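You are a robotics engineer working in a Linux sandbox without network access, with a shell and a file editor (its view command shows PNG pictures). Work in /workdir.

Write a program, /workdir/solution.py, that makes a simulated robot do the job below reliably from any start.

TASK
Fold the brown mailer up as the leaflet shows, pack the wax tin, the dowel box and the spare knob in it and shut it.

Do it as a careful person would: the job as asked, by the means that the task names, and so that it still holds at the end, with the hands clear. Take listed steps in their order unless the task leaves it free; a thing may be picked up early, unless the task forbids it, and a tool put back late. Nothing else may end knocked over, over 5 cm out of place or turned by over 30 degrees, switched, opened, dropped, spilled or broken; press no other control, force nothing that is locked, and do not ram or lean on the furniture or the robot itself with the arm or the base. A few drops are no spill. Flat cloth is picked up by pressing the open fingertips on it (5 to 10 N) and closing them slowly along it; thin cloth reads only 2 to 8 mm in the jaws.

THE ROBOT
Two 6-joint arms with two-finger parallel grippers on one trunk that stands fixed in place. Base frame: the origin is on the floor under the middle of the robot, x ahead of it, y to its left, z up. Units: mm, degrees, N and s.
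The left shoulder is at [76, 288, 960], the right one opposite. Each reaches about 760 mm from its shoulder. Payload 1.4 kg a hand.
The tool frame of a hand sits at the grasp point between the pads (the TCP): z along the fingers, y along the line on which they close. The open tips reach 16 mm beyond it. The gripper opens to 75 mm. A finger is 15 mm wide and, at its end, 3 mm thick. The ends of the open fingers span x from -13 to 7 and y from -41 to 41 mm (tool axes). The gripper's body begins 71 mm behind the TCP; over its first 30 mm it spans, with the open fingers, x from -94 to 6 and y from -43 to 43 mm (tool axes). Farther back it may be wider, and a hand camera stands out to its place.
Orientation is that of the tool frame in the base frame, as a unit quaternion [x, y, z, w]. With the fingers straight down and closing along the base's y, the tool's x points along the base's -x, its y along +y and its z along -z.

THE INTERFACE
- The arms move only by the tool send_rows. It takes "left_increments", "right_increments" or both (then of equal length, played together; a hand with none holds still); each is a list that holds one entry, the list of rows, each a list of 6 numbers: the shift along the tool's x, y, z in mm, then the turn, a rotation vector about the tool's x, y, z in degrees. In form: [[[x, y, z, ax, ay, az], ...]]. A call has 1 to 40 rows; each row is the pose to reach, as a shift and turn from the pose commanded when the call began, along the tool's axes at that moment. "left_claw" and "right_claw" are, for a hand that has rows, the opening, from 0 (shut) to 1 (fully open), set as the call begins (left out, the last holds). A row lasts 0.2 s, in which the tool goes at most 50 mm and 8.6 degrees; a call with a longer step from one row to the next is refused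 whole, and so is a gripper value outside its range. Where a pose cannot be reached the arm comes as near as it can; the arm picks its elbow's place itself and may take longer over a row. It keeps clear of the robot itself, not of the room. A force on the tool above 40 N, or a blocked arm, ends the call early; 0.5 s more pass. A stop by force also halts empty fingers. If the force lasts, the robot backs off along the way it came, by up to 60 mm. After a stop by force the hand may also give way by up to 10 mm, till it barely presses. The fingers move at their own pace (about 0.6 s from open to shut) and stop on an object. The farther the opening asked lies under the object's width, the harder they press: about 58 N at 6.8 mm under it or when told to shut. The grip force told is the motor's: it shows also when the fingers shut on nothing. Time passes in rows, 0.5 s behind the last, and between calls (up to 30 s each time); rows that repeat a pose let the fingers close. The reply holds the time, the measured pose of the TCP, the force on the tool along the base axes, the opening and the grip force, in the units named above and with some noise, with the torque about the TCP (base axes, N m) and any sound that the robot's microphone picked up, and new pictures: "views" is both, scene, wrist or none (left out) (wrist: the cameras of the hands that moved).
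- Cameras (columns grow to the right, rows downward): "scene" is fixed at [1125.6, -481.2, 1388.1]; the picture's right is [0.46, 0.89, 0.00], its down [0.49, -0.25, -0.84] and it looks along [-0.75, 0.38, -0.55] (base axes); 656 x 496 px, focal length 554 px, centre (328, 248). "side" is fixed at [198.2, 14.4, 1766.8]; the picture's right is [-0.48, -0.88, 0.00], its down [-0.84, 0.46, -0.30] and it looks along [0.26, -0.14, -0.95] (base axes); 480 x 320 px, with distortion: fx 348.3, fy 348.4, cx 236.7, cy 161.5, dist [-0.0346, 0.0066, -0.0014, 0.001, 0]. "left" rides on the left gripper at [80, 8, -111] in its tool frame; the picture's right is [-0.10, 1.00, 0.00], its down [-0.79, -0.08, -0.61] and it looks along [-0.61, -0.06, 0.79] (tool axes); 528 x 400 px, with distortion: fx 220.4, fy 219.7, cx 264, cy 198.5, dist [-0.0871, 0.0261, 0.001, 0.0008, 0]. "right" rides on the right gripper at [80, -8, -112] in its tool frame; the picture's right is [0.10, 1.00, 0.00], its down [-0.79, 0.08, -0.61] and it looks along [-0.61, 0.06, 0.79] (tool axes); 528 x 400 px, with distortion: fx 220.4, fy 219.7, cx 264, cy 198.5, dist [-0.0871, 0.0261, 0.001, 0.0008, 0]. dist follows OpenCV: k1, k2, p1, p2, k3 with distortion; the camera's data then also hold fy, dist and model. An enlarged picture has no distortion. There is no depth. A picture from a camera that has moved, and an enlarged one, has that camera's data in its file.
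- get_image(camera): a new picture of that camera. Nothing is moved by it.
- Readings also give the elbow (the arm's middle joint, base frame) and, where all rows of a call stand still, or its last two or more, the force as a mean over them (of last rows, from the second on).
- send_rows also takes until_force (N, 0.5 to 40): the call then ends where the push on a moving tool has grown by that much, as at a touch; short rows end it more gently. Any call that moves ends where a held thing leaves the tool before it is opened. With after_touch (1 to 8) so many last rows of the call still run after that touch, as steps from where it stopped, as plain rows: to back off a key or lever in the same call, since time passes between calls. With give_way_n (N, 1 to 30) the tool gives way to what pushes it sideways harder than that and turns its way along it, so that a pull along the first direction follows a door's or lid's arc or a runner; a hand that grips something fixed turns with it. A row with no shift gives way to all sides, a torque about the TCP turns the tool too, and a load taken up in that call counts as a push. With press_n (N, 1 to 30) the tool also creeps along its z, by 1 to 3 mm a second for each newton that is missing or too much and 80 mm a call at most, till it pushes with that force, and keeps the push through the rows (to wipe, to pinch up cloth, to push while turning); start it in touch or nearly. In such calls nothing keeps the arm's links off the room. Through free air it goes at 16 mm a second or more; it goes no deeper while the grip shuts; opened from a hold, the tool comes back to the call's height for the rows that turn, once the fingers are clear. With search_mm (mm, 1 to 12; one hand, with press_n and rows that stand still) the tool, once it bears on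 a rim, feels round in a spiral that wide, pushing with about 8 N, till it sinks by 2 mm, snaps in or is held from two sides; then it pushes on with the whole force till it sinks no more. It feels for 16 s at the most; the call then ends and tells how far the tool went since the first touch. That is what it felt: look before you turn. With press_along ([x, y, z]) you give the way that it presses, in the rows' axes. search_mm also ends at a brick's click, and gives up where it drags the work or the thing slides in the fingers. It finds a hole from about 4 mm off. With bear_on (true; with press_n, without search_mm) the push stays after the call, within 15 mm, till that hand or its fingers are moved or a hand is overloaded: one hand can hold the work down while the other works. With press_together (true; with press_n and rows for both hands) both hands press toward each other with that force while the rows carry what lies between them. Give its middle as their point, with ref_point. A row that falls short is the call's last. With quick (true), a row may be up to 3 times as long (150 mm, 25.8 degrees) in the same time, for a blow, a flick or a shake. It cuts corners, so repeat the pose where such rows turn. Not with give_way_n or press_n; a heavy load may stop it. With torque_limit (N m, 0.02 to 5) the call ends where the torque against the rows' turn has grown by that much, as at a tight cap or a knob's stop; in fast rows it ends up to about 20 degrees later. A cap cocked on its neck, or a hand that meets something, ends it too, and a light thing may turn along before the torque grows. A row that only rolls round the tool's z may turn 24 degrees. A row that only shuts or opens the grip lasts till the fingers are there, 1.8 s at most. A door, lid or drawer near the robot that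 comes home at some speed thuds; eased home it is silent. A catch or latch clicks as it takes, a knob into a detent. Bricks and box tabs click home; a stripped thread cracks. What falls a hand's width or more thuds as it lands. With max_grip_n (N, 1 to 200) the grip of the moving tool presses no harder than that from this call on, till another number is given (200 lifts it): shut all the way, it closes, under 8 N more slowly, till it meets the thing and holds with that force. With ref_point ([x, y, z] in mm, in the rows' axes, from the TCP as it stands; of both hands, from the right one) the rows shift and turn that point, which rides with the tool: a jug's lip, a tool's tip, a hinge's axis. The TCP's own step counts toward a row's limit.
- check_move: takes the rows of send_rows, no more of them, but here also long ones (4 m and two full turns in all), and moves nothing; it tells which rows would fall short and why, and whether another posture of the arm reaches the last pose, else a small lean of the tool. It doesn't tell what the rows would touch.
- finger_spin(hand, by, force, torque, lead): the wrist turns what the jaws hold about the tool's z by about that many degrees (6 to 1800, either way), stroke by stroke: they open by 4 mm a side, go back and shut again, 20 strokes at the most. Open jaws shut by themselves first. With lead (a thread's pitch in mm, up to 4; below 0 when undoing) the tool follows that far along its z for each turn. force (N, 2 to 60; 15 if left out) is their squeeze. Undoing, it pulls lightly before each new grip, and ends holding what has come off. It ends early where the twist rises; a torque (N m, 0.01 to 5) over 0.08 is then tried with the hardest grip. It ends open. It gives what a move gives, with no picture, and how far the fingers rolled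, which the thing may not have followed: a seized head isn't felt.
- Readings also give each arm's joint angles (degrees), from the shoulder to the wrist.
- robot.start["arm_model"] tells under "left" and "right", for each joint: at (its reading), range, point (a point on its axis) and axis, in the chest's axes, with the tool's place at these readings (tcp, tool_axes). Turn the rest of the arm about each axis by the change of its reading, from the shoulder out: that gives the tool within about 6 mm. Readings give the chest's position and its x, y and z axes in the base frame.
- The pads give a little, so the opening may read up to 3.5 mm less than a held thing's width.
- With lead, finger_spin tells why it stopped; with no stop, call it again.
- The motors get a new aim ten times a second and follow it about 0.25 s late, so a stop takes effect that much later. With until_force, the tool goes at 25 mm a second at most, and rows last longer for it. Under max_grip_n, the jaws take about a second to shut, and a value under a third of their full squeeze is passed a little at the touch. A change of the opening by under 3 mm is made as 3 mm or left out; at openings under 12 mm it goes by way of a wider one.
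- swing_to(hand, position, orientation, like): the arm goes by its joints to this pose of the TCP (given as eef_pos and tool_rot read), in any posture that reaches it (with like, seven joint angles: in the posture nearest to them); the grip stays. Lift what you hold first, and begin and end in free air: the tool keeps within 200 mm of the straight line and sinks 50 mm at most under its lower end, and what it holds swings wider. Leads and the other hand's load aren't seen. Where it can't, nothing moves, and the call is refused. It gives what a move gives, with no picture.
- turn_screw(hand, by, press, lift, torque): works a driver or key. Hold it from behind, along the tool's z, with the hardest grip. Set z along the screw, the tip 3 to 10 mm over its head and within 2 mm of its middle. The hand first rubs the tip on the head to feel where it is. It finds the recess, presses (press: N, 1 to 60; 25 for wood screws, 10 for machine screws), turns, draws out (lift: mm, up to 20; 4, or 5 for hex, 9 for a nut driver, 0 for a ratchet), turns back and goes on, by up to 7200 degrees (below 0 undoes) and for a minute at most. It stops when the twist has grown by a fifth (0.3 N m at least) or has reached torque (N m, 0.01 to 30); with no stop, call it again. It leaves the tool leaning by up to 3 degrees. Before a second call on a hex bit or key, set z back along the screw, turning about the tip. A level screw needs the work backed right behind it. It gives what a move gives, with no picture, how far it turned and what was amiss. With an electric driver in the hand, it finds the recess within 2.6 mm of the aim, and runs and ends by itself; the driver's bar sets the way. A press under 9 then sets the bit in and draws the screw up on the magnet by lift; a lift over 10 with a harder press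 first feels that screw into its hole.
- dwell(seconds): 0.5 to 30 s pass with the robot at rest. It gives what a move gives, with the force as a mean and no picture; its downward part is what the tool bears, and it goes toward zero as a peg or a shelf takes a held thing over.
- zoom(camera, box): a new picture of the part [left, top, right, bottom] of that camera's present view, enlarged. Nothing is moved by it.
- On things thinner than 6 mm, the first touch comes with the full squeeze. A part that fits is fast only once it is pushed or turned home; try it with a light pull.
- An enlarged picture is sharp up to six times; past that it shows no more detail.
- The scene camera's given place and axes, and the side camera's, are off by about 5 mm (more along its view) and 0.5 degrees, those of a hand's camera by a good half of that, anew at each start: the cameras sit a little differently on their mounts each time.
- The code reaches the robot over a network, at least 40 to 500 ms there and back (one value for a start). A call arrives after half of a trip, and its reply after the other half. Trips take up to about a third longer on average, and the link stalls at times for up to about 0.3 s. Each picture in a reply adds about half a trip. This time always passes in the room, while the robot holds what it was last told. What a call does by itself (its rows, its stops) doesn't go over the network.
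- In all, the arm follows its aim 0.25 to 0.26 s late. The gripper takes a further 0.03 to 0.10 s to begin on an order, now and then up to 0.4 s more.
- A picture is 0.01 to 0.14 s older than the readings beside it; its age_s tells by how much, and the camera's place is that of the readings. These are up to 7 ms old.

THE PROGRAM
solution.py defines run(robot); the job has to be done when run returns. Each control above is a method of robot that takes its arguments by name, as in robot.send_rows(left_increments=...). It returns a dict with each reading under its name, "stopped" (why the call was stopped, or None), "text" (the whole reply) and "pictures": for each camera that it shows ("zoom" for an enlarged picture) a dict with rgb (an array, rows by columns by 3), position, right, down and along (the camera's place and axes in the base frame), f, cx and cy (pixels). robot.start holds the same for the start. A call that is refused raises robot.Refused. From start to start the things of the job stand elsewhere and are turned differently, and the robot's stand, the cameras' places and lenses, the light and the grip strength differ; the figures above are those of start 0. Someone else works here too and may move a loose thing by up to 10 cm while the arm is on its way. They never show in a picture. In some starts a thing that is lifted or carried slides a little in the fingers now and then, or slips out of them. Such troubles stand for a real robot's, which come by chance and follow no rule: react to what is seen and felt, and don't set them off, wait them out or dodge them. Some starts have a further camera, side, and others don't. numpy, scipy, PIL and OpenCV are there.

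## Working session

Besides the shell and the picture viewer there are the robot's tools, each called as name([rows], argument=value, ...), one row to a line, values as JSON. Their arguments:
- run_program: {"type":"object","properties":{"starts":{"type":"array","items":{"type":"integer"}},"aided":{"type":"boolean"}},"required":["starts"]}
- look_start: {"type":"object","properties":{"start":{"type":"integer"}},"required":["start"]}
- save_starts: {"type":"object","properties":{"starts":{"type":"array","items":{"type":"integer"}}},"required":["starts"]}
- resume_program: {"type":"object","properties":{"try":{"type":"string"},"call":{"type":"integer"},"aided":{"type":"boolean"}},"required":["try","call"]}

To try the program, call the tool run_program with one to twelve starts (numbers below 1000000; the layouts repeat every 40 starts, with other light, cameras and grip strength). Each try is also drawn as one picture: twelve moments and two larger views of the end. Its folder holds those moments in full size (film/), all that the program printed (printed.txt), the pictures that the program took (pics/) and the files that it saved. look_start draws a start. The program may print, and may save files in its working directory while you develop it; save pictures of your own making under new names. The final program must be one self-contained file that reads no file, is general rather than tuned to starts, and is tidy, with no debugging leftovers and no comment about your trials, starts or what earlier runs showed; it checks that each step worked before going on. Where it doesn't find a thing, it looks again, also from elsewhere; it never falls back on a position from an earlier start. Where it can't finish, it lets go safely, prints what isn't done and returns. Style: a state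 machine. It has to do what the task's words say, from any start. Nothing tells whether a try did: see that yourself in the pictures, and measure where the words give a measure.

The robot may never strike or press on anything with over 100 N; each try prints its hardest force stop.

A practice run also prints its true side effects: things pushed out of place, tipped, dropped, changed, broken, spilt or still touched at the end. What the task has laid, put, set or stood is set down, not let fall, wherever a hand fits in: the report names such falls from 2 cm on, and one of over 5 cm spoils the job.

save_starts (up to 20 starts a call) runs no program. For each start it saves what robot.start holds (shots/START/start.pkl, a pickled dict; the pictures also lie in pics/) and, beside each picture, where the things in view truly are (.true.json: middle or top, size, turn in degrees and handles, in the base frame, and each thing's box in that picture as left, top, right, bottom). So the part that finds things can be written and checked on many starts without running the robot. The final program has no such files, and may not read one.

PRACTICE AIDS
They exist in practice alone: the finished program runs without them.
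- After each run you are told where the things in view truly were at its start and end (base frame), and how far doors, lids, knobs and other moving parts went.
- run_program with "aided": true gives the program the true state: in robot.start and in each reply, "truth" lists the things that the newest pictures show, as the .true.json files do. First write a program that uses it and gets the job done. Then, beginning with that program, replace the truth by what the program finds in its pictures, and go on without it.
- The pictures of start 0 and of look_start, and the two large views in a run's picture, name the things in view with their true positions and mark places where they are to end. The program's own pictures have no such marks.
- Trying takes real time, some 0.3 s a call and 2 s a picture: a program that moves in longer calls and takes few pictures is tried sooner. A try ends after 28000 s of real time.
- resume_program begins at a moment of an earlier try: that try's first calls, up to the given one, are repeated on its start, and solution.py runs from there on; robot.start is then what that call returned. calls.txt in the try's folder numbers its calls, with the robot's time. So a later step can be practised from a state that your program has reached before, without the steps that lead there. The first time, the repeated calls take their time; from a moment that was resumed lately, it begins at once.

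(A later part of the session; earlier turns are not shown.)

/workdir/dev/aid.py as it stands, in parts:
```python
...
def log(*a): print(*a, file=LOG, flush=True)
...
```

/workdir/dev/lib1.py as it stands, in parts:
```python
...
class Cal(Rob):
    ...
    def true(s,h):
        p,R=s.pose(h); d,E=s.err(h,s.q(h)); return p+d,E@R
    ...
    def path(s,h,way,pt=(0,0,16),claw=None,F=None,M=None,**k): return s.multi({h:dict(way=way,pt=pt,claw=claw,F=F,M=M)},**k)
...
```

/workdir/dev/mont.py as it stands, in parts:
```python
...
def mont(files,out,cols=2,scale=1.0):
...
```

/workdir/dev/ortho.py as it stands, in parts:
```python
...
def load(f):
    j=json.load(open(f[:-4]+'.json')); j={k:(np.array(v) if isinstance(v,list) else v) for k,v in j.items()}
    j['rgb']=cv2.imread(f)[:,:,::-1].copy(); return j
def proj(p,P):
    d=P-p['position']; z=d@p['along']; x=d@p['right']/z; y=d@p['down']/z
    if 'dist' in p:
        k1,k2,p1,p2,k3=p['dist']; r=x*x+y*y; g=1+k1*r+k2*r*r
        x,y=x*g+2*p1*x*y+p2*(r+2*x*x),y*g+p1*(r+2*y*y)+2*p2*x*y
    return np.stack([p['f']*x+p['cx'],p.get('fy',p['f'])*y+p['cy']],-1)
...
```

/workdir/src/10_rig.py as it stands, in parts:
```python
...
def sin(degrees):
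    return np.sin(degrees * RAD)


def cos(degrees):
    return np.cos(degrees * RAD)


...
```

View /workdir/start0/pics/000_scene.png

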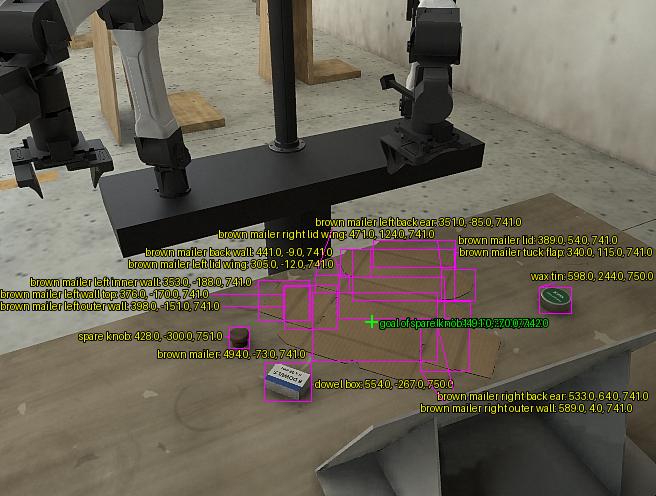

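```bash
cd /workdir && cat > dev/lay.py <<'EOF'
import json,glob,pickle,numpy as np
def things(s):
    T={}
    for f in sorted(glob.glob(f'/workdir/shots/{s}/pics/000_*.true.json')):
        for t in json.load(open(f))['things']: T.setdefault(t['name'],t)
    return T
if __name__=='__main__':
    for s in range(40):
        T=things(s); f=lambda n:'%4d %4d %4d'%(*T[n]['centre'][:2],T[n].get('yaw',0)) if n in T else '   ?    ?    ?'
        st=pickle.load(open(f'shots/{s}/start.pkl','rb'))
        print('%2d'%s,'|',f('brown mailer'),'|',f('wax tin')[:9],'|',f('dowel box'),'|',f('spare knob')[:9],'|',np.array(st['left_eef_pos']).astype(int),np.array(st['right_eef_pos']).astype(int),st['pictures']['scene']['position'].astype(int))
    print({k for s in range(40) for k in things(s)})
    print(things(0)['wax tin'],things(0)['brown mailer'],things(0)['brown mailer lid']); print(st['pictures']['left'].keys(),st['pictures']['scene'].keys())
EOF
python3 dev/lay.py; python3 dev/ortho.py
```

```text
 0 |  494  -73   39 |  598  244 |  554 -267 -143 |  428 -300 | [326  72 950] [ 229 -493  993] [1125 -481 1388]
 1 |  357   21  -74 |  319  395 |  384 -274 -131 |  288 -211 | [314 111 973] [ 312 -119  951] [ 247  845 1395]
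 2 |  393  124  -75 |  547  392 |  333 -199  154 |  459 -155 | [321 228 988] [319 -97 951] [ -31  621 1363]
 3 |  489  -19  -82 |  566  342 |  570 -324 -114 |  504 -441 | [321  89 951] [ 338 -202  976] [  11 1273 1799]
 4 |  392   44  125 |  360  245 |  417 -445   20 |  466 -310 | [261  76 983] [ 289 -564  952] [ 934 -644 1454]
 5 |  371 -173   63 |  505   35 |  341 -465  -55 |  234 -462 | [271 -30 952] [ 293 -334 1000] [ -17 -825 1401]
 6 |  416  -89 -109 |  675  125 |  615 -239  -83 |  455 -347 | [271  39 951] [ 318 -234 1015] [ 378  493 1500]
 7 |  393   86 -160 |  467  322 |  355 -351  -78 |  249 -172 | [310 123 952] [ 310 -122 1001] [ 948 -303 1479]
 8 |  470   67 -133 |  408  416 |  474 -264  -45 |  385 -148 | [308 126 976] [ 311 -121  979] [ 372  877 1361]
 9 |  321  111  -61 |  451  451 |  268 -310 -151 |  451 -114 | [338 201 952] [ 317 -105  973] [ 352  828 1465]
10 |  408 -151  -10 |  356  232 |  361 -320 -110 |  366 -419 | [273  -9 952] [ 372 -348  952] [1053  -11 1502]
11 |  356  104 -178 |  337  273 |  577 -330  -76 |  388 -227 | [297 150 982] [ 315 -108  952] [ 106  590 1458]
12 |  348   43 -105 |  556  275 |  403 -241  -69 |  514 -343 | [308 129 951] [ 302 -139 1012] [1018 -124 1516]
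13 |  432  146   67 |  331  456 |  550 -334   -5 |  385 -255 | [349 184 952] [324 -83 952] [ 961  539 1612]
14 |  508  -60   37 |  343  271 |  460 -371 -130 |  610 -313 | [270  39 952] [ 224 -497 1009] [ 365  731 1396]
15 |  337   -3 -111 |  430  289 |  245 -356  139 |  331 -496 | [268  47 993] [ 349 -256  952] [  22  762 1813]
16 |  372   66  132 |  483  309 |  284 -293   24 |  375 -172 | [ 256   92 1006] [ 313 -116  952] [ 286 -653 1424]
17 |  332  -41  -94 |  504  306 |  365 -312   -3 |  690 -139 | [ 257   93 1016] [ 352 -178  951] [ -77  823 1651]
18 |  442  -89   77 |  588  287 |  569 -294   73 |  307 -247 | [265  66 979] [ 327 -219  985] [ 934 -115 1583]
19 |  269 -190  -66 |  417  133 |  522 -429  141 |  453 -319 | [274  -2 951] [ 298 -342  951] [ 270  625 1391]
20 |  374   14  -81 |  527  380 |  539 -200 -144 |  620 -213 | [318 100 951] [ 381 -203  951] [ 280  647 1574]
21 |  447  -91 -145 |  469  294 |  551 -460  164 |  309 -338 | [272  26 952] [ 327 -220  952] [  -14 -1102  1533]
22 |  360   -5  -88 |  550  217 |  420 -356  -15 |  497 -207 | [355 483 950] [ 236 -488 1023] [-444 -628 2270]
23 |  447  -82   59 |  488  291 |  389 -345  -12 |  542 -258 | [270  32 952] [ 290 -163  993] [ 337 -646 1508]
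24 |  437  -56 -116 |  580  270 |  523 -357   73 |  595 -367 | [ 267   60 1010] [ 224 -501 1003] [ 331  487 1623]
25 |  381  -49   -9 |  440  330 |  521 -449   57 |  583 -252 | [ 268   51 1001] [ 364 -278  952] [ 182  547 1548]
26 |  456  148 -171 |  432  391 |  423 -299   57 |  272  -39 | [346 249 979] [320 -98 952] [ 930 -110 1547]
27 |  268  -76 -114 |  256  288 |  382 -449  106 |  493 -315 | [273  16 952] [ 311 -242 1006] [ 855 -107 1651]
28 |  345  179  169 |  463  374 |  436 -363   -3 |  352 -144 | [338 204 952] [ 262  -73 1015] [ 219  770 1370]
29 |  484  -28  134 |  430  352 |  512 -270  126 |  684 -214 | [ 308  127 1006] [ 298 -150 1009] [ 240  723 1426]
30 |  456  119 -145 |  549  402 |  673 -289  166 |  479 -194 | [329 218 982] [ 276 -445 1001] [ 355 -824 1917]
31 |  347  -88  117 |  340  275 |  328 -488  179 |  541 -189 | [273  15 952] [ 321 -229  999] [1120  510 1708]
32 |  271 -126  -53 |  256  196 |  469 -295   21 |  460 -470 | [274   1 951] [ 286 -271  984] [ 791 -331 1655]
33 |  393  123 -100 |  510  503 |  420 -148  130 |  419 -314 | [334 209 952] [319 -99 952] [ 282  836 1488]
34 |  475  162  147 |  408  400 |  334 -163   32 |  563 -109 | [315 238 951] [272 -25 952] [ 310 -535 1433]
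35 |  454  -87  -55 |  466  198 |  640 -363   53 |  418 -357 | [271  34 952] [ 340 -295  952] [ 329  646 1349]
36 |  274  -25 -109 |  357  249 |  391 -312  -53 |  511 -321 | [273  26 951] [ 325 -223  951] [ 170 1003 1534]
37 |  416   32  -98 |  539  258 |  430 -266   89 |  569 -351 | [309 126 951] [ 353 -174  951] [ 291  896 1629]
38 |  459   44  135 |  546  359 |  379 -258   -3 |  506 -199 | [311 118 952] [ 310 -139 1023] [ 202 -825 1690]
39 |  430    9  -14 |  293  393 |  357 -203   90 |  607 -163 | [347 185 952] [ 306 -135 1015] [ 914  118 1645]
{'brown mailer right inner wall', 'brown mailer right lid wing', 'wax tin', 'brown mailer back wall', 'brown mailer lid', 'brown mailer left back ear', 'brown mailer left front ear', 'brown mailer right front ear', 'brown mailer front wall', 'brown mailer inside', 'brown mailer left inner wall', 'brown mailer left wall top', 'brown mailer', 'brown mailer right wall top', 'brown mailer right outer wall', 'dowel box', 'brown mailer left outer wall', 'spare knob', 'brown mailer right back ear', 'brown mailer left lid wing', 'brown mailer tuck flap'}
{'name': 'wax tin', 'centre': [598.0, 244.0, 750.0], 'size': [52.0, 52.0, 20.0], 'yaw': -177.0, 'tilt': 0, 'foot_top_z': [740.0, 760.0], 'box': [325, 240, 332, 258]} {'name': 'brown mailer', 'centre': [494.0, -73.0, 741.0], 'size': [191.0, 112.0, 2.0], 'yaw': 39.0, 'tilt': 0, 'foot_top_z': [740.0, 742.0], 'box': [112, 157, 233, 242]} {'name': 'brown mailer lid', 'centre': [389.0, 54.0, 741.0], 'moves': 'turns', 'axis': [0.77, 0.63, 0.0], 'pivot': [424.0, 12.0, 741.0], 'now': -0.0, 'shut_open': [90.0, 0.0], 'box': [171, 85, 299, 208]}
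dict_keys(['position', 'right', 'down', 'along', 'f', 'cx', 'cy', 'fy', 'dist', 'model', 'age_s', 'rgb']) dict_keys(['position', 'right', 'down', 'along', 'f', 'cx', 'cy', 'age_s', 'rgb'])
```

View /workdir/dev/v.png

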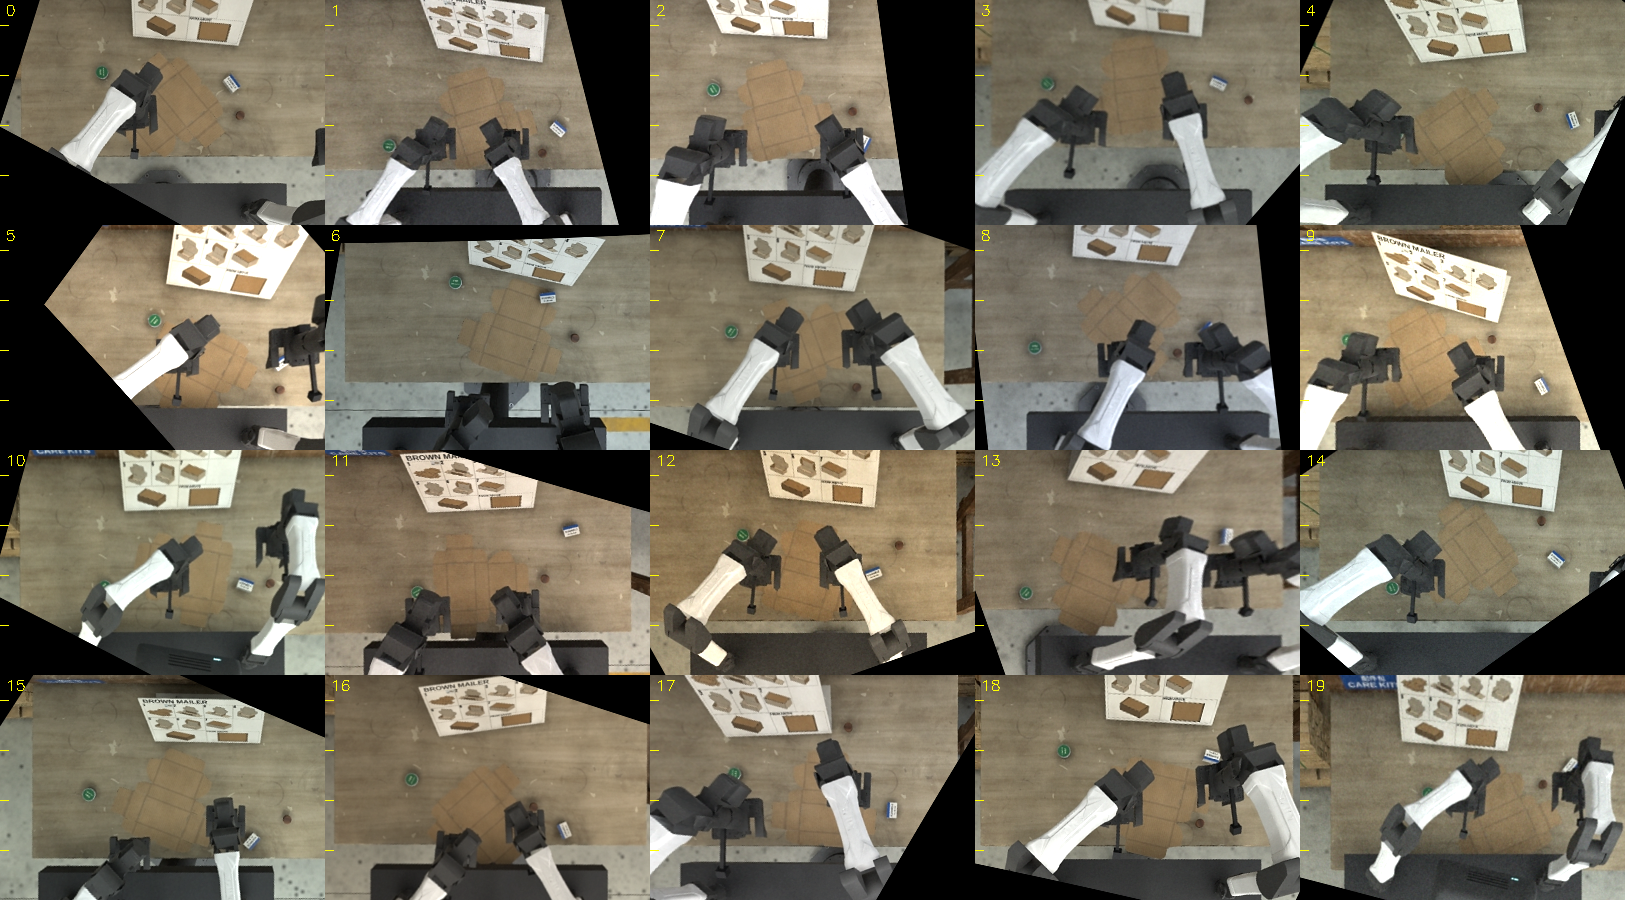

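```bash
cd /workdir && sed -n 1,60p dev/mock.py | cut -c1-260 | grep -n -A14 "PAN" | head -50; cat > dev/t10.py <<'EOF'
import sys; sys.path.insert(0,'dev')
from lay import *; from ortho import proj; from flat import HALF; import cv2
H=np.array(HALF); O=np.r_[H,(H*[-1,1])[::-1]].astype(np.float32)
g=np.mgrid[-260:260:6,-160:320:6].reshape(2,-1).T.astype(float); d=np.array([cv2.pointPolygonTest(O,tuple(p),True) for p in g])
R={}
for s in range(40):
    T=things(s); st=pickle.load(open(f'shots/{s}/start.pkl','rb')); m=T['brown mailer']; a=np.radians(m['yaw'])
    P=np.c_[g@np.array([[np.cos(a),np.sin(a)],[-np.sin(a),np.cos(a)]])+m['centre'][:2],np.full(len(g),741)]
    assert abs(st['chest position'][2]-960)<1 and m['centre'][2]==741
    for c,p in st['pictures'].items():
        f=cv2.GaussianBlur(p['rgb'].astype(np.float32),(0,0),1.2)+4; uv=proj(p,P).round().astype(int); ok=(uv>=0).all(1)&(uv[:,0]<f.shape[1])&(uv[:,1]<f.shape[0])&((P-p['position'])@p['along']>100)
        v=np.zeros((len(g),3))+1; v[ok]=f[uv[ok,1],uv[ok,0]]; l=np.log(v); rg,gb=l[:,0]-l[:,1],l[:,1]-l[:,2]; C=rg*1.5+gb*.5
        i=ok&(d>20)&(C>.3)&(v.mean(1)>45); o=ok&(d<-20)&(P[:,0]>330)&(C>.1)&(v.mean(1)>45)
        if i.sum()>150 and o.sum()>150: R.setdefault(c,[]).append([np.median(x[k]) for x in (C,rg,gb,v.mean(1)) for k in (o,i)]+[np.median(C[i])-np.median(C[o])]+[1.48*np.median(abs(C[k]-np.median(C[k]))) for k in (o,i)])
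np.set_printoptions(precision=2,suppress=True,linewidth=200)
print('C o,i | rg o,i | gb o,i | L o,i | dC | sd o,i')
for c in R: print(c,len(R[c])); print(np.percentile(R[c],[0,10,50,90,100],axis=0))
EOF
python3 dev/t10.py; python3 - <<'EOF'
import pickle,numpy as np
D=pickle.load(open('/workdir/dev/cal9b.pkl','rb'))
np.set_printoptions(precision=1,suppress=True,linewidth=200)
print(D[0].keys())
for d in D[:44]:
    if d['h']=='left': print(d['pose'][0],d['pose'][1][:,2].round(2),np.array(d['q']),d['x'])
EOF
```

```text
9:PAN={'base':(None,None,None,rect(-95.7,95.7,-56,56),0),
10- 'front wall':('base',(0,-56),(-1,0),rect(-93.4,93.4,-109.3,-56),187),
11- 'back wall':('base',(0,56),(1,0),rect(-93.4,93.4,56,110.1),187),
12- 'lid':('back wall',(0,110.1),(1,0),rect(-87.4,87.4,110.1,219.6),175),
13- 'tuck flap':('lid',(0,219.6),(1,0),sym([(83.3,219.6)]+arc(61.3,247.2,22,0,90)),167)}
14-for n,s in (('right',1),('left',-1)):
15-    f=lambda P: [(s*x,y) for x,y in P]; ax=(0,-s)
16-    ear=[(93.4,57.7),(143,57.7),(145.5,60.5),(145.5,92),(120,106),(93.4,108.5)]
17:    PAN[n+' front ear']=('front wall',(s*93.4,-83),ax,f([(x,-y) for x,y in ear]),51)
18:    PAN[n+' back ear']=('back wall',(s*93.4,83),ax,f(ear),51)
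19:    PAN[n+' lid wing']=('lid',(s*87.4,165),ax,f([(87.4,216),(133.4,200),(133.4,165),(130,152),(122,139),(112,125.5),(100,115.5),(87.4,111)]),104)
20:    PAN[n+' outer wall']=('base',(s*95.7,0),ax,f(rect(95.7,149.8,-56,56)),112)
21:    PAN[n+' wall top']=(n+' outer wall',(s*149.8,0),ax,f(rect(149.8,154.6,-54,54)),110)
22:    PAN[n+' inner wall']=(n+' wall top',(s*154.6,0),ax,f([(154.6,-53.5),(207.5,-51),(207.5,51),(154.6,53.5)]),107)
23-def fmt(a,k=1e-3): return ' '.join('%.6g'%(v*k) for v in np.ravel(a))
24-class Refused(Exception): pass
25-class Mock:
26-    Refused=Refused
27-    def __init__(s,pose=(350,0,-90),edge=200,bend={},items={},lo=-100,hi=178,stiff=.7,mu=.55,latched=(),rho=5e-7,fmu=.4,kg=.012):
28-        st=pickle.load(open('/workdir/shots/9/start.pkl','rb')); s.am=st['arm_model']
29-        s.kin={h:Kin(s.am[h],V(0,0,960)) for h in ('left','right')}
30-        meshes=[]; s.shape={}
31-        def mesh(name,pts,rgb,extra=''):
32-            meshes.append(f'<mesh name="{name}" vertex="{fmt(pts)}"/>'); s.shape[name]=(np.array(pts,float),rgb)
33-            return f'<geom name="{name}" type="mesh" mesh="{name}" {extra}/>'
34-        def box(x0,x1,y0,y1,z0,z1): return [(x,y,z) for x in (x0,x1) for y in (y0,y1) for z in (z0,z1)]
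35-        def cyl(a,b,r):
36-            a,b=np.array(a,float),np.array(b,float); d=unit(b-a); u=unit(np.cross(d,[.3,.5,.8])); v=np.cross(d,u)
--
39:            par,o,ax,poly,L=PAN[n]; id=n.replace(' ','_'); area=ConvexHull(poly).volume
40-            g=mesh(id,[(x,y,z) for x,y in poly for z in (-.8,.8)],(90,140,190),f'mass="{area*rho+1e-4}" friction="{mu}" contype="1" conaffinity="15" solref="0.004 1"')
41-            j='<freejoint name="box"/>' if par is None else f'<joint name="{id}" pos="{fmt((*o,0))}" axis="{ax[0]} {ax[1]} 0" range="{lo} {hi}" stiffness="{stiff*L*1e-3}" damping="{L*1.5e-5}" frictionloss="{stiff*L*1e-3*.145}" solreffriction="0.002 1" solimpfr
42-            pos=f'pos="{fmt((pose[0],pose[1],740.8))}" euler="0 0 {pose[2]}"' if par is None else ''
43:            return f'<body name="{id}" {pos}>{j}{g}'+''.join(panel(c) for c in PAN if PAN[c][0]==n)+'</body>'
44-        arms='';act='';eq=''
45-        for h,ct,ca in (('left',2,13),('right',4,11)):
46-            K=s.kin[h]; T=lambda P: np.array(P,float)@K.R.T+K.tcp; c=f'contype="{ct}" conaffinity="{ca}" mass="0" friction="0.7" solref="0.004 1"'; col=(70,70,70) if h=='left' else (100,80,70)
47-            P=K.pt; W=T([(-44,0,-166)])[0]; x=''
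48-            geo=['',mesh(h+'1',cyl(P[1],P[2],36),(200,200,200),c),mesh(h+'2',cyl(P[2],P[3],34),(200,200,200),c),
49-                 mesh(h+'3',cyl(P[3]-34*K.ax[3],P[3]+34*K.ax[3],34),col,c)+mesh(h+'3b',cyl(P[4],P[4]-K.ax[5]*0+ (P[3]-P[4])*.5,32),col,c),
50-                 mesh(h+'4',cyl(W+K.ax[4]*98,W-K.ax[4]*30,31),col,c),
51-                 mesh(h+'body',T(box(-95,7,-44,44,-95,-60)),col,c)+mesh(h+'rail',T(box(-94,6,-40,40,-60,-54)+box(-66,6,-20,20,-54,-42)),col,c)+mesh(h+'cyl',T(cyl((-44,0,-101),(-44,0,-170),29)),col,c)
52-                 +mesh(h+'stalk',T(box(-20,80,-6,6,-128,-116)),col,c)+mesh(h+'cam',T(box(72,104,-20 if h=='right' else -8,8 if h=='right' else 20,-136,-102)),col,c)]
53-            for sg,fn in ((1,'a'),(-1,'b')):
54-                def sec(z,x0,t): return [(x,sg*y,z) for x in (x0,6) for y in (0,t)]
55-                cf=c.replace('solref="0.004 1"','solref="0.006 1"')
56-                lowf=cf.replace('0.7',str(fmu))+' priority="1"'
57-                geo[5]+=f'<body gravcomp="1"><inertial pos="{fmt(K.tcp)}" mass="0.05" diaginertia="1e-4 1e-4 1e-4"/><joint name="{h}{fn}" type="slide" axis="{fmt(sg*K.R[:,1],1)}" range="0 0.0375" damping="20" armature="0.1"/>'\
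C o,i | rg o,i | gb o,i | L o,i | dC | sd o,i
scene 39
[[  0.12   0.3    0.02   0.12   0.1    0.2   64.28  62.18   0.16   0.01   0.  ]
 [  0.16   0.34   0.06   0.14   0.16   0.25  78.23  77.15   0.17   0.01   0.01]
 [  0.24   0.41   0.09   0.17   0.2    0.3   88.29  84.22   0.17   0.02   0.01]
 [  0.3    0.48   0.12   0.2    0.25   0.35  99.05  95.43   0.18   0.02   0.01]
 [  0.42   0.6    0.18   0.27   0.29   0.39 113.17 113.35   0.19   0.04   0.02]]
right 39
[[  0.15   0.32   0.05   0.13   0.1    0.19  71.02  71.32   0.15   0.01   0.01]
 [  0.18   0.35   0.06   0.15   0.17   0.26  79.15  76.05   0.16   0.01   0.01]
 [  0.24   0.41   0.09   0.17   0.21   0.3   88.74  86.75   0.17   0.02   0.01]
 [  0.32   0.5    0.13   0.21   0.26   0.36 109.48 108.35   0.18   0.04   0.02]
 [  0.6    0.79   0.29   0.38   0.32   0.43 117.02 118.39   0.19   0.24   0.02]]
left 39
[[  0.13   0.3    0.04   0.12   0.11   0.2   77.27  73.75   0.15   0.01   0.  ]
 [  0.17   0.33   0.05   0.14   0.17   0.26  81.06  79.21   0.16   0.02   0.01]
 [  0.24   0.41   0.09   0.17   0.2    0.29  93.18  89.97   0.17   0.02   0.01]
 [  0.33   0.49   0.14   0.22   0.25   0.35 105.99 106.63   0.17   0.03   0.02]
 [  0.39   0.56   0.17   0.25   0.28   0.38 120.94 118.84   0.19   0.07   0.02]]
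side 38
[[  0.12   0.3    0.02   0.11   0.11   0.21  76.24  70.18   0.16   0.01   0.  ]
 [  0.17   0.34   0.05   0.13   0.17   0.27  78.64  74.95   0.16   0.01   0.01]
 [  0.23   0.4    0.09   0.17   0.21   0.3   86.88  83.19   0.17   0.02   0.01]
 [  0.31   0.48   0.13   0.21   0.24   0.34 103.41  98.07   0.18   0.03   0.02]
 [  0.38   0.56   0.16   0.24   0.3    0.4  115.01 112.23   0.2    0.06   0.02]]
dict_keys(['h', 'n', 'pic', 'q', 'pose', 'cmd', 'F', 'M', 'zooms', 'x', 'cov', 'inl', 'info'])
[354.   58.1 916.5] [ 0. -0. -1.] [33.3 28.3  0.  83.7 67.9 89.8 67.9] [ 3.3  2.1 -1.9  1.5  0.5  1.4]
[339.6  69.8 915.7] [-0.  0. -1.] [ 32.8  18.2   0.   98.1  64.   89.9 106.5] [ 2.8  1.4 -6.2  2.   0.5  1.4]
[381.4  28.9 916.4] [ 0. -0. -1.] [ 34.3  30.7   0.   80.   69.1  89.9 105.8] [ 4.8  2.3 -6.7  2.   0.4  1.7]
[401.8  28.5 809.7] [-0.1 -0.  -1. ] [31.5 45.8  0.  80.4 56.7 87.  94.1] [ 3.9  1.4 -5.7  2.1  0.2  1.4]
[312.9 125.6 805.9] [-0.  0. -1.] [ 39.8  28.8   0.  110.6  43.   90.8 -35.4] [3.4 2.  1.2 1.7 0.4 1.5]
[386.9 106.1 824.6] [-0.1 -0.6 -0.8] [ 11.6  38.    0.  103.1  37.4  54.4  49.2] [ 5.3  2.2 -0.4  1.   1.8  1.2]
[347.1  52.6 864.8] [-0.2 -0.2 -1. ] [28.1 32.   0.  94.1 58.6 75.9 83.7] [ 5.2  0.  -4.8  2.   0.6  1.3]
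[322.8 -41.1 848.1] [ 0.2  0.1 -1. ] [ 52.5  34.8   0.   88.4  53.7 104.9 101.3] [ 6.   4.6 -8.4  2.  -0.   1.5]
[353.7  16.6 905. ] [-0.1 -0.  -1. ] [36.6 34.7  0.  77.  69.4 86.7 75.8] [ 5.1  1.7 -5.4  2.1  0.4  1.6]
[347.7  64.8 845.5] [-0.2 -0.1 -1. ] [ 27.4  32.    0.   98.1  58.   78.  102.8] [ 5.8  1.1 -6.   2.3  0.6  1.4]
[395.8  77.6 849.2] [ 0.2  0.1 -1. ] [ 31.2  25.8   0.  103.   45.5  98.6 109.1] [ 3.5  4.  -5.7  1.5  0.6  1.5]
[310.8  47.1 877.4] [ 0.1 -0.1 -1. ] [ 37.1  14.4   0.  113.4  43.1  87.8  88.4] [ 5.1  1.2 -5.3  2.   0.7  1.5]
[428.7  89.9 837.1] [-0.3 -0.3 -0.9] [16.5 50.8  0.  71.4 70.4 70.5 85.7] [ 1.3  1.8 -2.3  1.8  0.3  1.3]
[292.6 117.4 827.5] [ 0.3  0.  -1. ] [ 34.9   3.4   0.  139.5  23.9  99.1 100.9] [ 5.6  3.8 -4.7  1.4  0.7  1.6]
[388.   12.5 852.7] [ 0.1 -0.1 -1. ] [ 35.9  32.3   0.   93.   47.7  90.9 102.5] [ 5.   3.6 -7.3  2.   0.6  1.6]
[295.  111.9 875.6] [-0.1  0.3 -1. ] [36.3 26.9  0.  96.9 70.4 99.7 68.6] [ 6.5 -0.1 -2.7  1.8 -0.1  1.7]
[293.6 123.9 820.2] [-0.  -0.4 -0.9] [ 19.2  17.2   0.  129.7  24.   65.3  30.2] [ 3.1  1.3 -0.6  1.2  1.2  1.3]
[378.7  43.5 893.4] [ 0.2 -0.5 -0.9] [ 24.4  15.4   0.  118.8  23.8  68.1 103.1] [ 1.9  2.  -5.6  1.6  0.9  1.5]
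[343.6  89.5 857.7] [-0.  -0.1 -1. ] [29.8 28.1  0.  98.3 52.5 86.2 44.8] [ 4.4  1.3 -0.6  1.6  0.8  1.6]
[350.3 115.  816.6] [-0.2  0.4 -0.9] [ 35.6  56.1   0.   67.6  79.8 103.   25.7] [ 3.5  0.7 -1.8  1.5 -0.7  1.2]
[299.5   2.6 873.8] [ 0.1  0.  -1. ] [ 46.3  24.4   0.   98.9  56.4  93.3 106.4] [ 5.8  2.7 -7.6  2.2  0.2  1.5]
[349.1 102.1 822.4] [ 0.2 -0.1 -1. ] [ 27.5  19.7   0.  120.2  25.4  87.7  53.3] [ 3.8  3.  -0.9  1.2  1.1  1.6]
```

```bash
cd /workdir && grep -h "LOOK" runs/035_start9/log.txt runs/036_start9/log.txt runs/041_start9/log.txt runs/042_start9/log.txt runs/047_start9/log.txt runs/049_start9/log.txt runs/050_start9/log.txt runs/052_start9/log.txt runs/055_start9/log.txt | cut -c1-200; cat dev/old/exp_047_next.py dev/old/exp_048_next.py | cut -c1-330; cat dev/old/exp_036_next.py | tail -12 | cut -c1-250
```

```text
39 LOOK 318,98,741,76
49 LOOK 388,109,741,96
70 LOOK 387,108,741,96
92 LOOK 372,105,741,95 fw=12
116 LOOK 351,104,741,94 fw=20
134 LOOK 345,103,741,94 fw=65
136 LOOK 345,103,741,94 fw=65
173 LOOK 420,109,742,99 bw=69 fw=90
182 LOOK 376,165,741,-105 bw=71 fw=42
198 LOOK 386,4,741,-91 bw=72 fw=42
210 LOOK 387,4,741,-91 bw=72 rfe=-5 lfe=-5 fw=88
214 LOOK 387,4,741,-91 bw=72 rfe=-5 lfe~-5 fw=88
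234 LOOK 389,3,741,-92 lbe=76 bw=73 rfe=-5 lfe=78 fw=80
252 LOOK 390,2,741,-92 lbe=76 bw=74 rfe=77 lfe=78 fw=80 rbe=78
318 LOOK 393,1,741,-92 lbe=76 bw=87 low=9 rfe=90 riw=92 lfe=77 rwt=88 fw=89 rbe=90 row=90
214 LOOK 387,4,741,-91 bw=72 rfe=-5 lfe~-5 fw=88
232 LOOK 389,3,741,-92 lbe=90 bw=72 rfe=-5 lfe=93 fw=80
247 LOOK 390,1,741,-92 lbe=90 bw=72 rfe=92 lfe=93 fw=80 rbe=93
252 LOOK 389,1,741,-92 lbe=90 bw=84 rfe=92 lfe=93 fw=80 rbe~93 rlw=3
272 LOOK 390,0,741,-92 lbe~90 bw~87 low=10 rfe=90 riw=93 lfe=92 rwt=87 fw~90 rbe=90 row=90 rlw=3
278 LOOK 392,-1,741,-93 lbe=90 bw=87 low=10 rfe=90 riw=93 lfe=92 rwt=87 fw=90 rbe=90 row=90 rlw=3
300 LOOK 394,0,741,-94 lbe~90 bw~87 low=51 lwt=56 rfe=90 liw=44 riw=93 lfe=89 rwt=87 fw~90 rbe=90 row=90 rlw=3
290 LOOK 395,-1,741,-94 lbe=90 bw~87 low=90 lwt=73 rfe=90 liw=107 riw=93 lfe=90 rwt=87 fw=90 rbe=90 row=90 rlw~3
299 LOOK 395,-1,741,-94 lbe~90 bw~89 low=90 lwt=88 rfe=90 liw=93 riw=93 lfe=90 rwt=87 fw~90 rbe=90 row=90 rlw=3
334 LOOK 411,-38,741,-107 lbe~90 bw~89 low~90 lwt~88 rfe=90 liw~93 lid~-7 riw=93 lfe~90 rwt=87 fw~89 rbe=90 tf~49 row=90 rlw=3
351 LOOK 390,10,741,-86 lbe=90 bw~90 low=90 lwt=88 rfe~90 liw=93 riw=93 lfe~90 rwt=87 fw~90 rbe~90 row=90 rlw=3
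380 LOOK 395,13,741,-86 lbe=90 bw=90 low~90 lwt=88 rfe=90 liw~93 riw=93 lfe~90 rwt=87 fw~90 rbe~90 row=90 rlw=103
404 LOOK 399,12,741,-87 lbe=90 bw=90 low~90 lwt=88 llw=103 rfe~90 liw~93 riw=93 lfe~90 rwt=87 fw=90 rbe~90 tf=-2 row=90 rlw=103
442 LOOK 400,12,741,-87 lbe=90 bw~91 low=90 lwt=87 llw=103 rfe=90 liw=93 lid~-5 riw~93 lfe~90 rwt=87 fw~90 rbe~90 tf~66 row=90 rlw=103
475 LOOK 300,9,741,-85 lbe=90 bw~91 low=90 lwt=87 llw=102 rfe~90 liw=93 lid~24 riw=93 lfe~90 rwt=87 fw~90 rbe~90 tf~67 row=90 rlw=102
478 LOOK 300,9,741,-85 lbe=90 bw~91 low=90 lwt=87 llw=102 rfe~90 liw=93 lid~24 riw=93 lfe~90 rwt=87 fw~90 rbe~90 tf~67 row=90 rlw=102
444 LOOK 400,12,741,-87 lbe~90 bw~91 low=90 lwt=87 llw=103 rfe=90 liw=93 lid~-5 riw~93 lfe~90 rwt=87 fw~90 rbe~90 tf~66 row=90 rlw=103
470 LOOK 386,7,741,-95 lbe~90 bw~91 low=90 lwt=87 llw=102 rfe~90 liw=93 lid~91 riw=93 lfe~90 rwt=87 fw~89 rbe~90 tf~89 row=90 rlw=102
473 LOOK 386,7,741,-95 lbe~90 bw~91 low=90 lwt=87 llw=102 rfe~90 liw=93 lid~91 riw=93 lfe~90 rwt=87 fw~89 rbe~90 tf~89 row=90 rlw=102
def move_item(rig,hand,at,cam,to,cam2,size,z=4):
    ax=upright(cam); at=vec(at[0],at[1],740+z); ax2=upright(cam2); to=to+z*Z
    rig.swing(hand,Aim(at+90*Z,ax),OPEN); rig.call('get_image',camera=hand); rig.go(hand,Aim(at,ax)); rig.grip(hand,0,12,hold=5)
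    rig.shift(hand,75*Z); rig.swing(hand,Aim(to+75*Z,ax2)); rig.go(hand,Aim(to+8*Z,ax2),Aim(to,ax2)); rig.go(hand,width=size+10,hold=2,max_grip_n=200); rig.shift(hand,75*Z); rig.call('get_image',camera=hand); rig.park(hand)
def tilt(): return hinge('back wall')+hinge('lid')-90
def run(robot):
    rig=resume(robot,'047_start9',318); Dev.side=False; Dev.quiet=False
    rig.park(RIGHT); let_go(rig,LEFT,50); rig.park(LEFT); box=peek(rig)
    depth=hold_front(rig,RIGHT,box,hinge('front wall')); box=peek(rig)
    fold_ear(rig,LEFT,box,1,hinge('back wall')); fold_ear(rig,LEFT,box,-1,90); box=peek(rig)
    roll_side(rig,LEFT,box,depth); rig.park(LEFT); let_go(rig,RIGHT,50); rig.park(RIGHT); box=peek(rig); log(bottom('left'),rig.reading['clock'])
    T=Dev.truth; log([T[n] for n in ('wax tin','dowel box','spare knob')])
    move_item(rig,LEFT,T['wax tin']['centre'],90,box.at(-48,-4,1.6),box.yaw+180,52)
    move_item(rig,RIGHT,T['dowel box']['centre'],T['dowel box']['yaw']+90,box.at(7,-4,1.6),box.yaw,60)
    move_item(rig,RIGHT,T['spare knob']['centre'],-90,box.at(54,-4,1.6),box.yaw,34)
    box=peek(rig); log([box.local(vec(*Dev.truth[n]['centre'])) for n in ('wax tin','dowel box','spare knob')],rig.reading['clock'])
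    Dev.side='scene'
    crease_wings(rig,box,tilt()); rig.park(LEFT); rig.park(RIGHT)
    box=peek(rig); crease_tuck(rig,RIGHT,box,tilt()); rig.park(RIGHT); box=peek(rig)
    lower_lid(rig,box,tilt(),{h:hinge(h+' lid wing') for h in HANDS}); box=peek(rig)
    tuck_in(rig,RIGHT,box,tilt(),hinge('tuck flap')); rig.park(LEFT); rig.park(RIGHT); peek(rig); rig.dwell(10); peek(rig); log(rig.reading['clock'])
def move_item(rig,hand,at,cam,to,cam2,size,z=4):
    ax=upright(cam); at=vec(at[0],at[1],740+z); ax2=upright(cam2); to=to+z*Z
    rig.swing(hand,Aim(at+90*Z,ax),OPEN); rig.call('get_image',camera=hand); rig.go(hand,Aim(at,ax)); rig.grip(hand,0,12,hold=5)
    rig.shift(hand,75*Z); rig.swing(hand,Aim(to+75*Z,ax2)); rig.go(hand,Aim(to+8*Z,ax2),Aim(to,ax2)); rig.go(hand,width=size+10,hold=2,max_grip_n=200); rig.shift(hand,75*Z); rig.call('get_image',camera=hand); rig.park(hand)
def tilt(): return hinge('back wall')+hinge('lid')-90
def run(robot):
    rig=resume(robot,'041_start9',210); Dev.side=False; Dev.quiet=False
    lift_off(rig,RIGHT); rig.park(LEFT)
    for h in HANDS:
        o=OTHER[h]; box=peek(rig); Dev.quiet=True; depth=hold_front(rig,o,box,hinge('front wall')); rig.go(o,holding(box,o,depth,80))
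        fold_ear(rig,h,box,1,hinge('back wall')); fold_ear(rig,h,box,-1,80)
        if h==LEFT: let_go(rig,o,40); rig.park(o)
    box=peek(rig); raise_lid(rig,RIGHT,box,hinge('back wall')); box=peek(rig); Dev.quiet=False
    roll_side(rig,RIGHT,box,depth); rig.park(RIGHT); let_go(rig,LEFT,40); rig.park(LEFT); box=peek(rig)
    depth=hold_front(rig,RIGHT,box,hinge('front wall')); box=peek(rig)
    roll_side(rig,LEFT,box,depth); rig.park(LEFT); let_go(rig,RIGHT,50); rig.park(RIGHT); box=peek(rig); log(rig.reading['clock'])
    if hinge('left inner wall')<80 or hinge('left outer wall')<85 or hinge('right outer wall')<85: return
    T=Dev.truth; log([T[n] for n in ('wax tin','dowel box','spare knob')])
    move_item(rig,LEFT,T['wax tin']['centre'],90,box.at(-48,-4,1.6),box.yaw+180,52)
    move_item(rig,RIGHT,T['dowel box']['centre'],T['dowel box']['yaw']+90,box.at(7,-4,1.6),box.yaw,60)
    move_item(rig,RIGHT,T['spare knob']['centre'],-90,box.at(54,-4,1.6),box.yaw,34)
    box=peek(rig); log([box.local(vec(*Dev.truth[n]['centre'])) for n in ('wax tin','dowel box','spare knob')],rig.reading['clock'])
    Dev.side='scene'
    crease_wings(rig,box,tilt()); rig.park(LEFT); rig.park(RIGHT)
    box=peek(rig); crease_tuck(rig,RIGHT,box,tilt()); rig.park(RIGHT); box=peek(rig)
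    lower_lid(rig,box,tilt(),{h:hinge(h+' lid wing') for h in HANDS}); box=peek(rig)
    tuck_in(rig,RIGHT,box,tilt(),hinge('tuck flap')); rig.park(LEFT); rig.park(RIGHT); peek(rig); rig.dwell(10); peek(rig); log(rig.reading['clock'])
def run(robot):
    rig=resume(robot,'036_start9',134); box=true_box()
    box=fold_walls(rig,LEFT,box,hinge('front wall'),Place(410,110,100)); peek(rig)
    box=carry(rig,LEFT,box,Place(330,30,-125)); let_go(rig,LEFT); rig.park(LEFT); box=peek(rig)
    take_front(rig,RIGHT,box,45,hinge('front wall')); box=carry(rig,RIGHT,box,Place(385,0,-90)); let_go(rig,RIGHT); rig.park(RIGHT); box=peek(rig)
    zoom(rig,box.at(0,0,40),420)
```

```bash
cd /workdir && python3 dev/t7.py; cat > dev/t11.py <<'EOF'
import sys; sys.path.insert(0,'dev')
from lay import *; from ortho import proj; from mont import mont; import cv2
ims={n:[] for n in ('wax tin','dowel box','spare knob')}; C={n:[] for n in ims}
for s in range(40):
    T=things(s); st=pickle.load(open(f'shots/{s}/start.pkl','rb'))
    for c in ('left','right','scene'):
        p=st['pictures'][c]; seen={t['name']:t for t in json.load(open(f'shots/{s}/pics/000_{c}.true.json'))['things']}
        for n in ims:
            if n in seen:
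                P=np.array(T[n]['centre']); u=proj(p,P); z=(P-p['position'])@p['along']; r=int(50*p['f']/z); u=u.astype(int)
                if min(u)>r and u[0]<p['rgb'].shape[1]-r and u[1]<p['rgb'].shape[0]-r and (c!='scene' or s%3==0): ims[n].append(cv2.resize(p['rgb'][u[1]-r:u[1]+r,u[0]-r:u[0]+r,::-1],(100,100),interpolation=cv2.INTER_CUBIC))
mont([i for n in ims for i in (ims[n]+[np.zeros((100,100,3),np.uint8)]*28)[:28]],'dev/v.png',14)
EOF
python3 dev/t11.py
```

```text
left [-0.96  0.79  0.05 -0.02  0.03 -0.07]
[-1.48 -1.67] [-1.3  -0.96]
[-4.36 -1.13] [-1.68 -0.98]
[-0.14  0.74 -0.2   1.58  0.21  1.48  4.85 -0.31 -3.1  -0.04 -1.64  0.14  0.    0.15  0.03  0.92  1.31  0.13 -1.7   2.05  0.54  0.04  0.11  0.26]
right [ 4.98  0.01 -1.64  0.18  0.26  0.01]
[-2.16  7.52] [-1.79  6.01]
[-0.62  7.58] [1.5 6.3]
[-0.01  1.53 -0.78  0.83 -0.56  0.43  5.16 -3.06 -0.52  0.23 -1.74 -0.01  0.    0.04  0.35  0.56  1.49 -0.02  5.03  1.03 -0.02  0.22  0.29  0.32]
```

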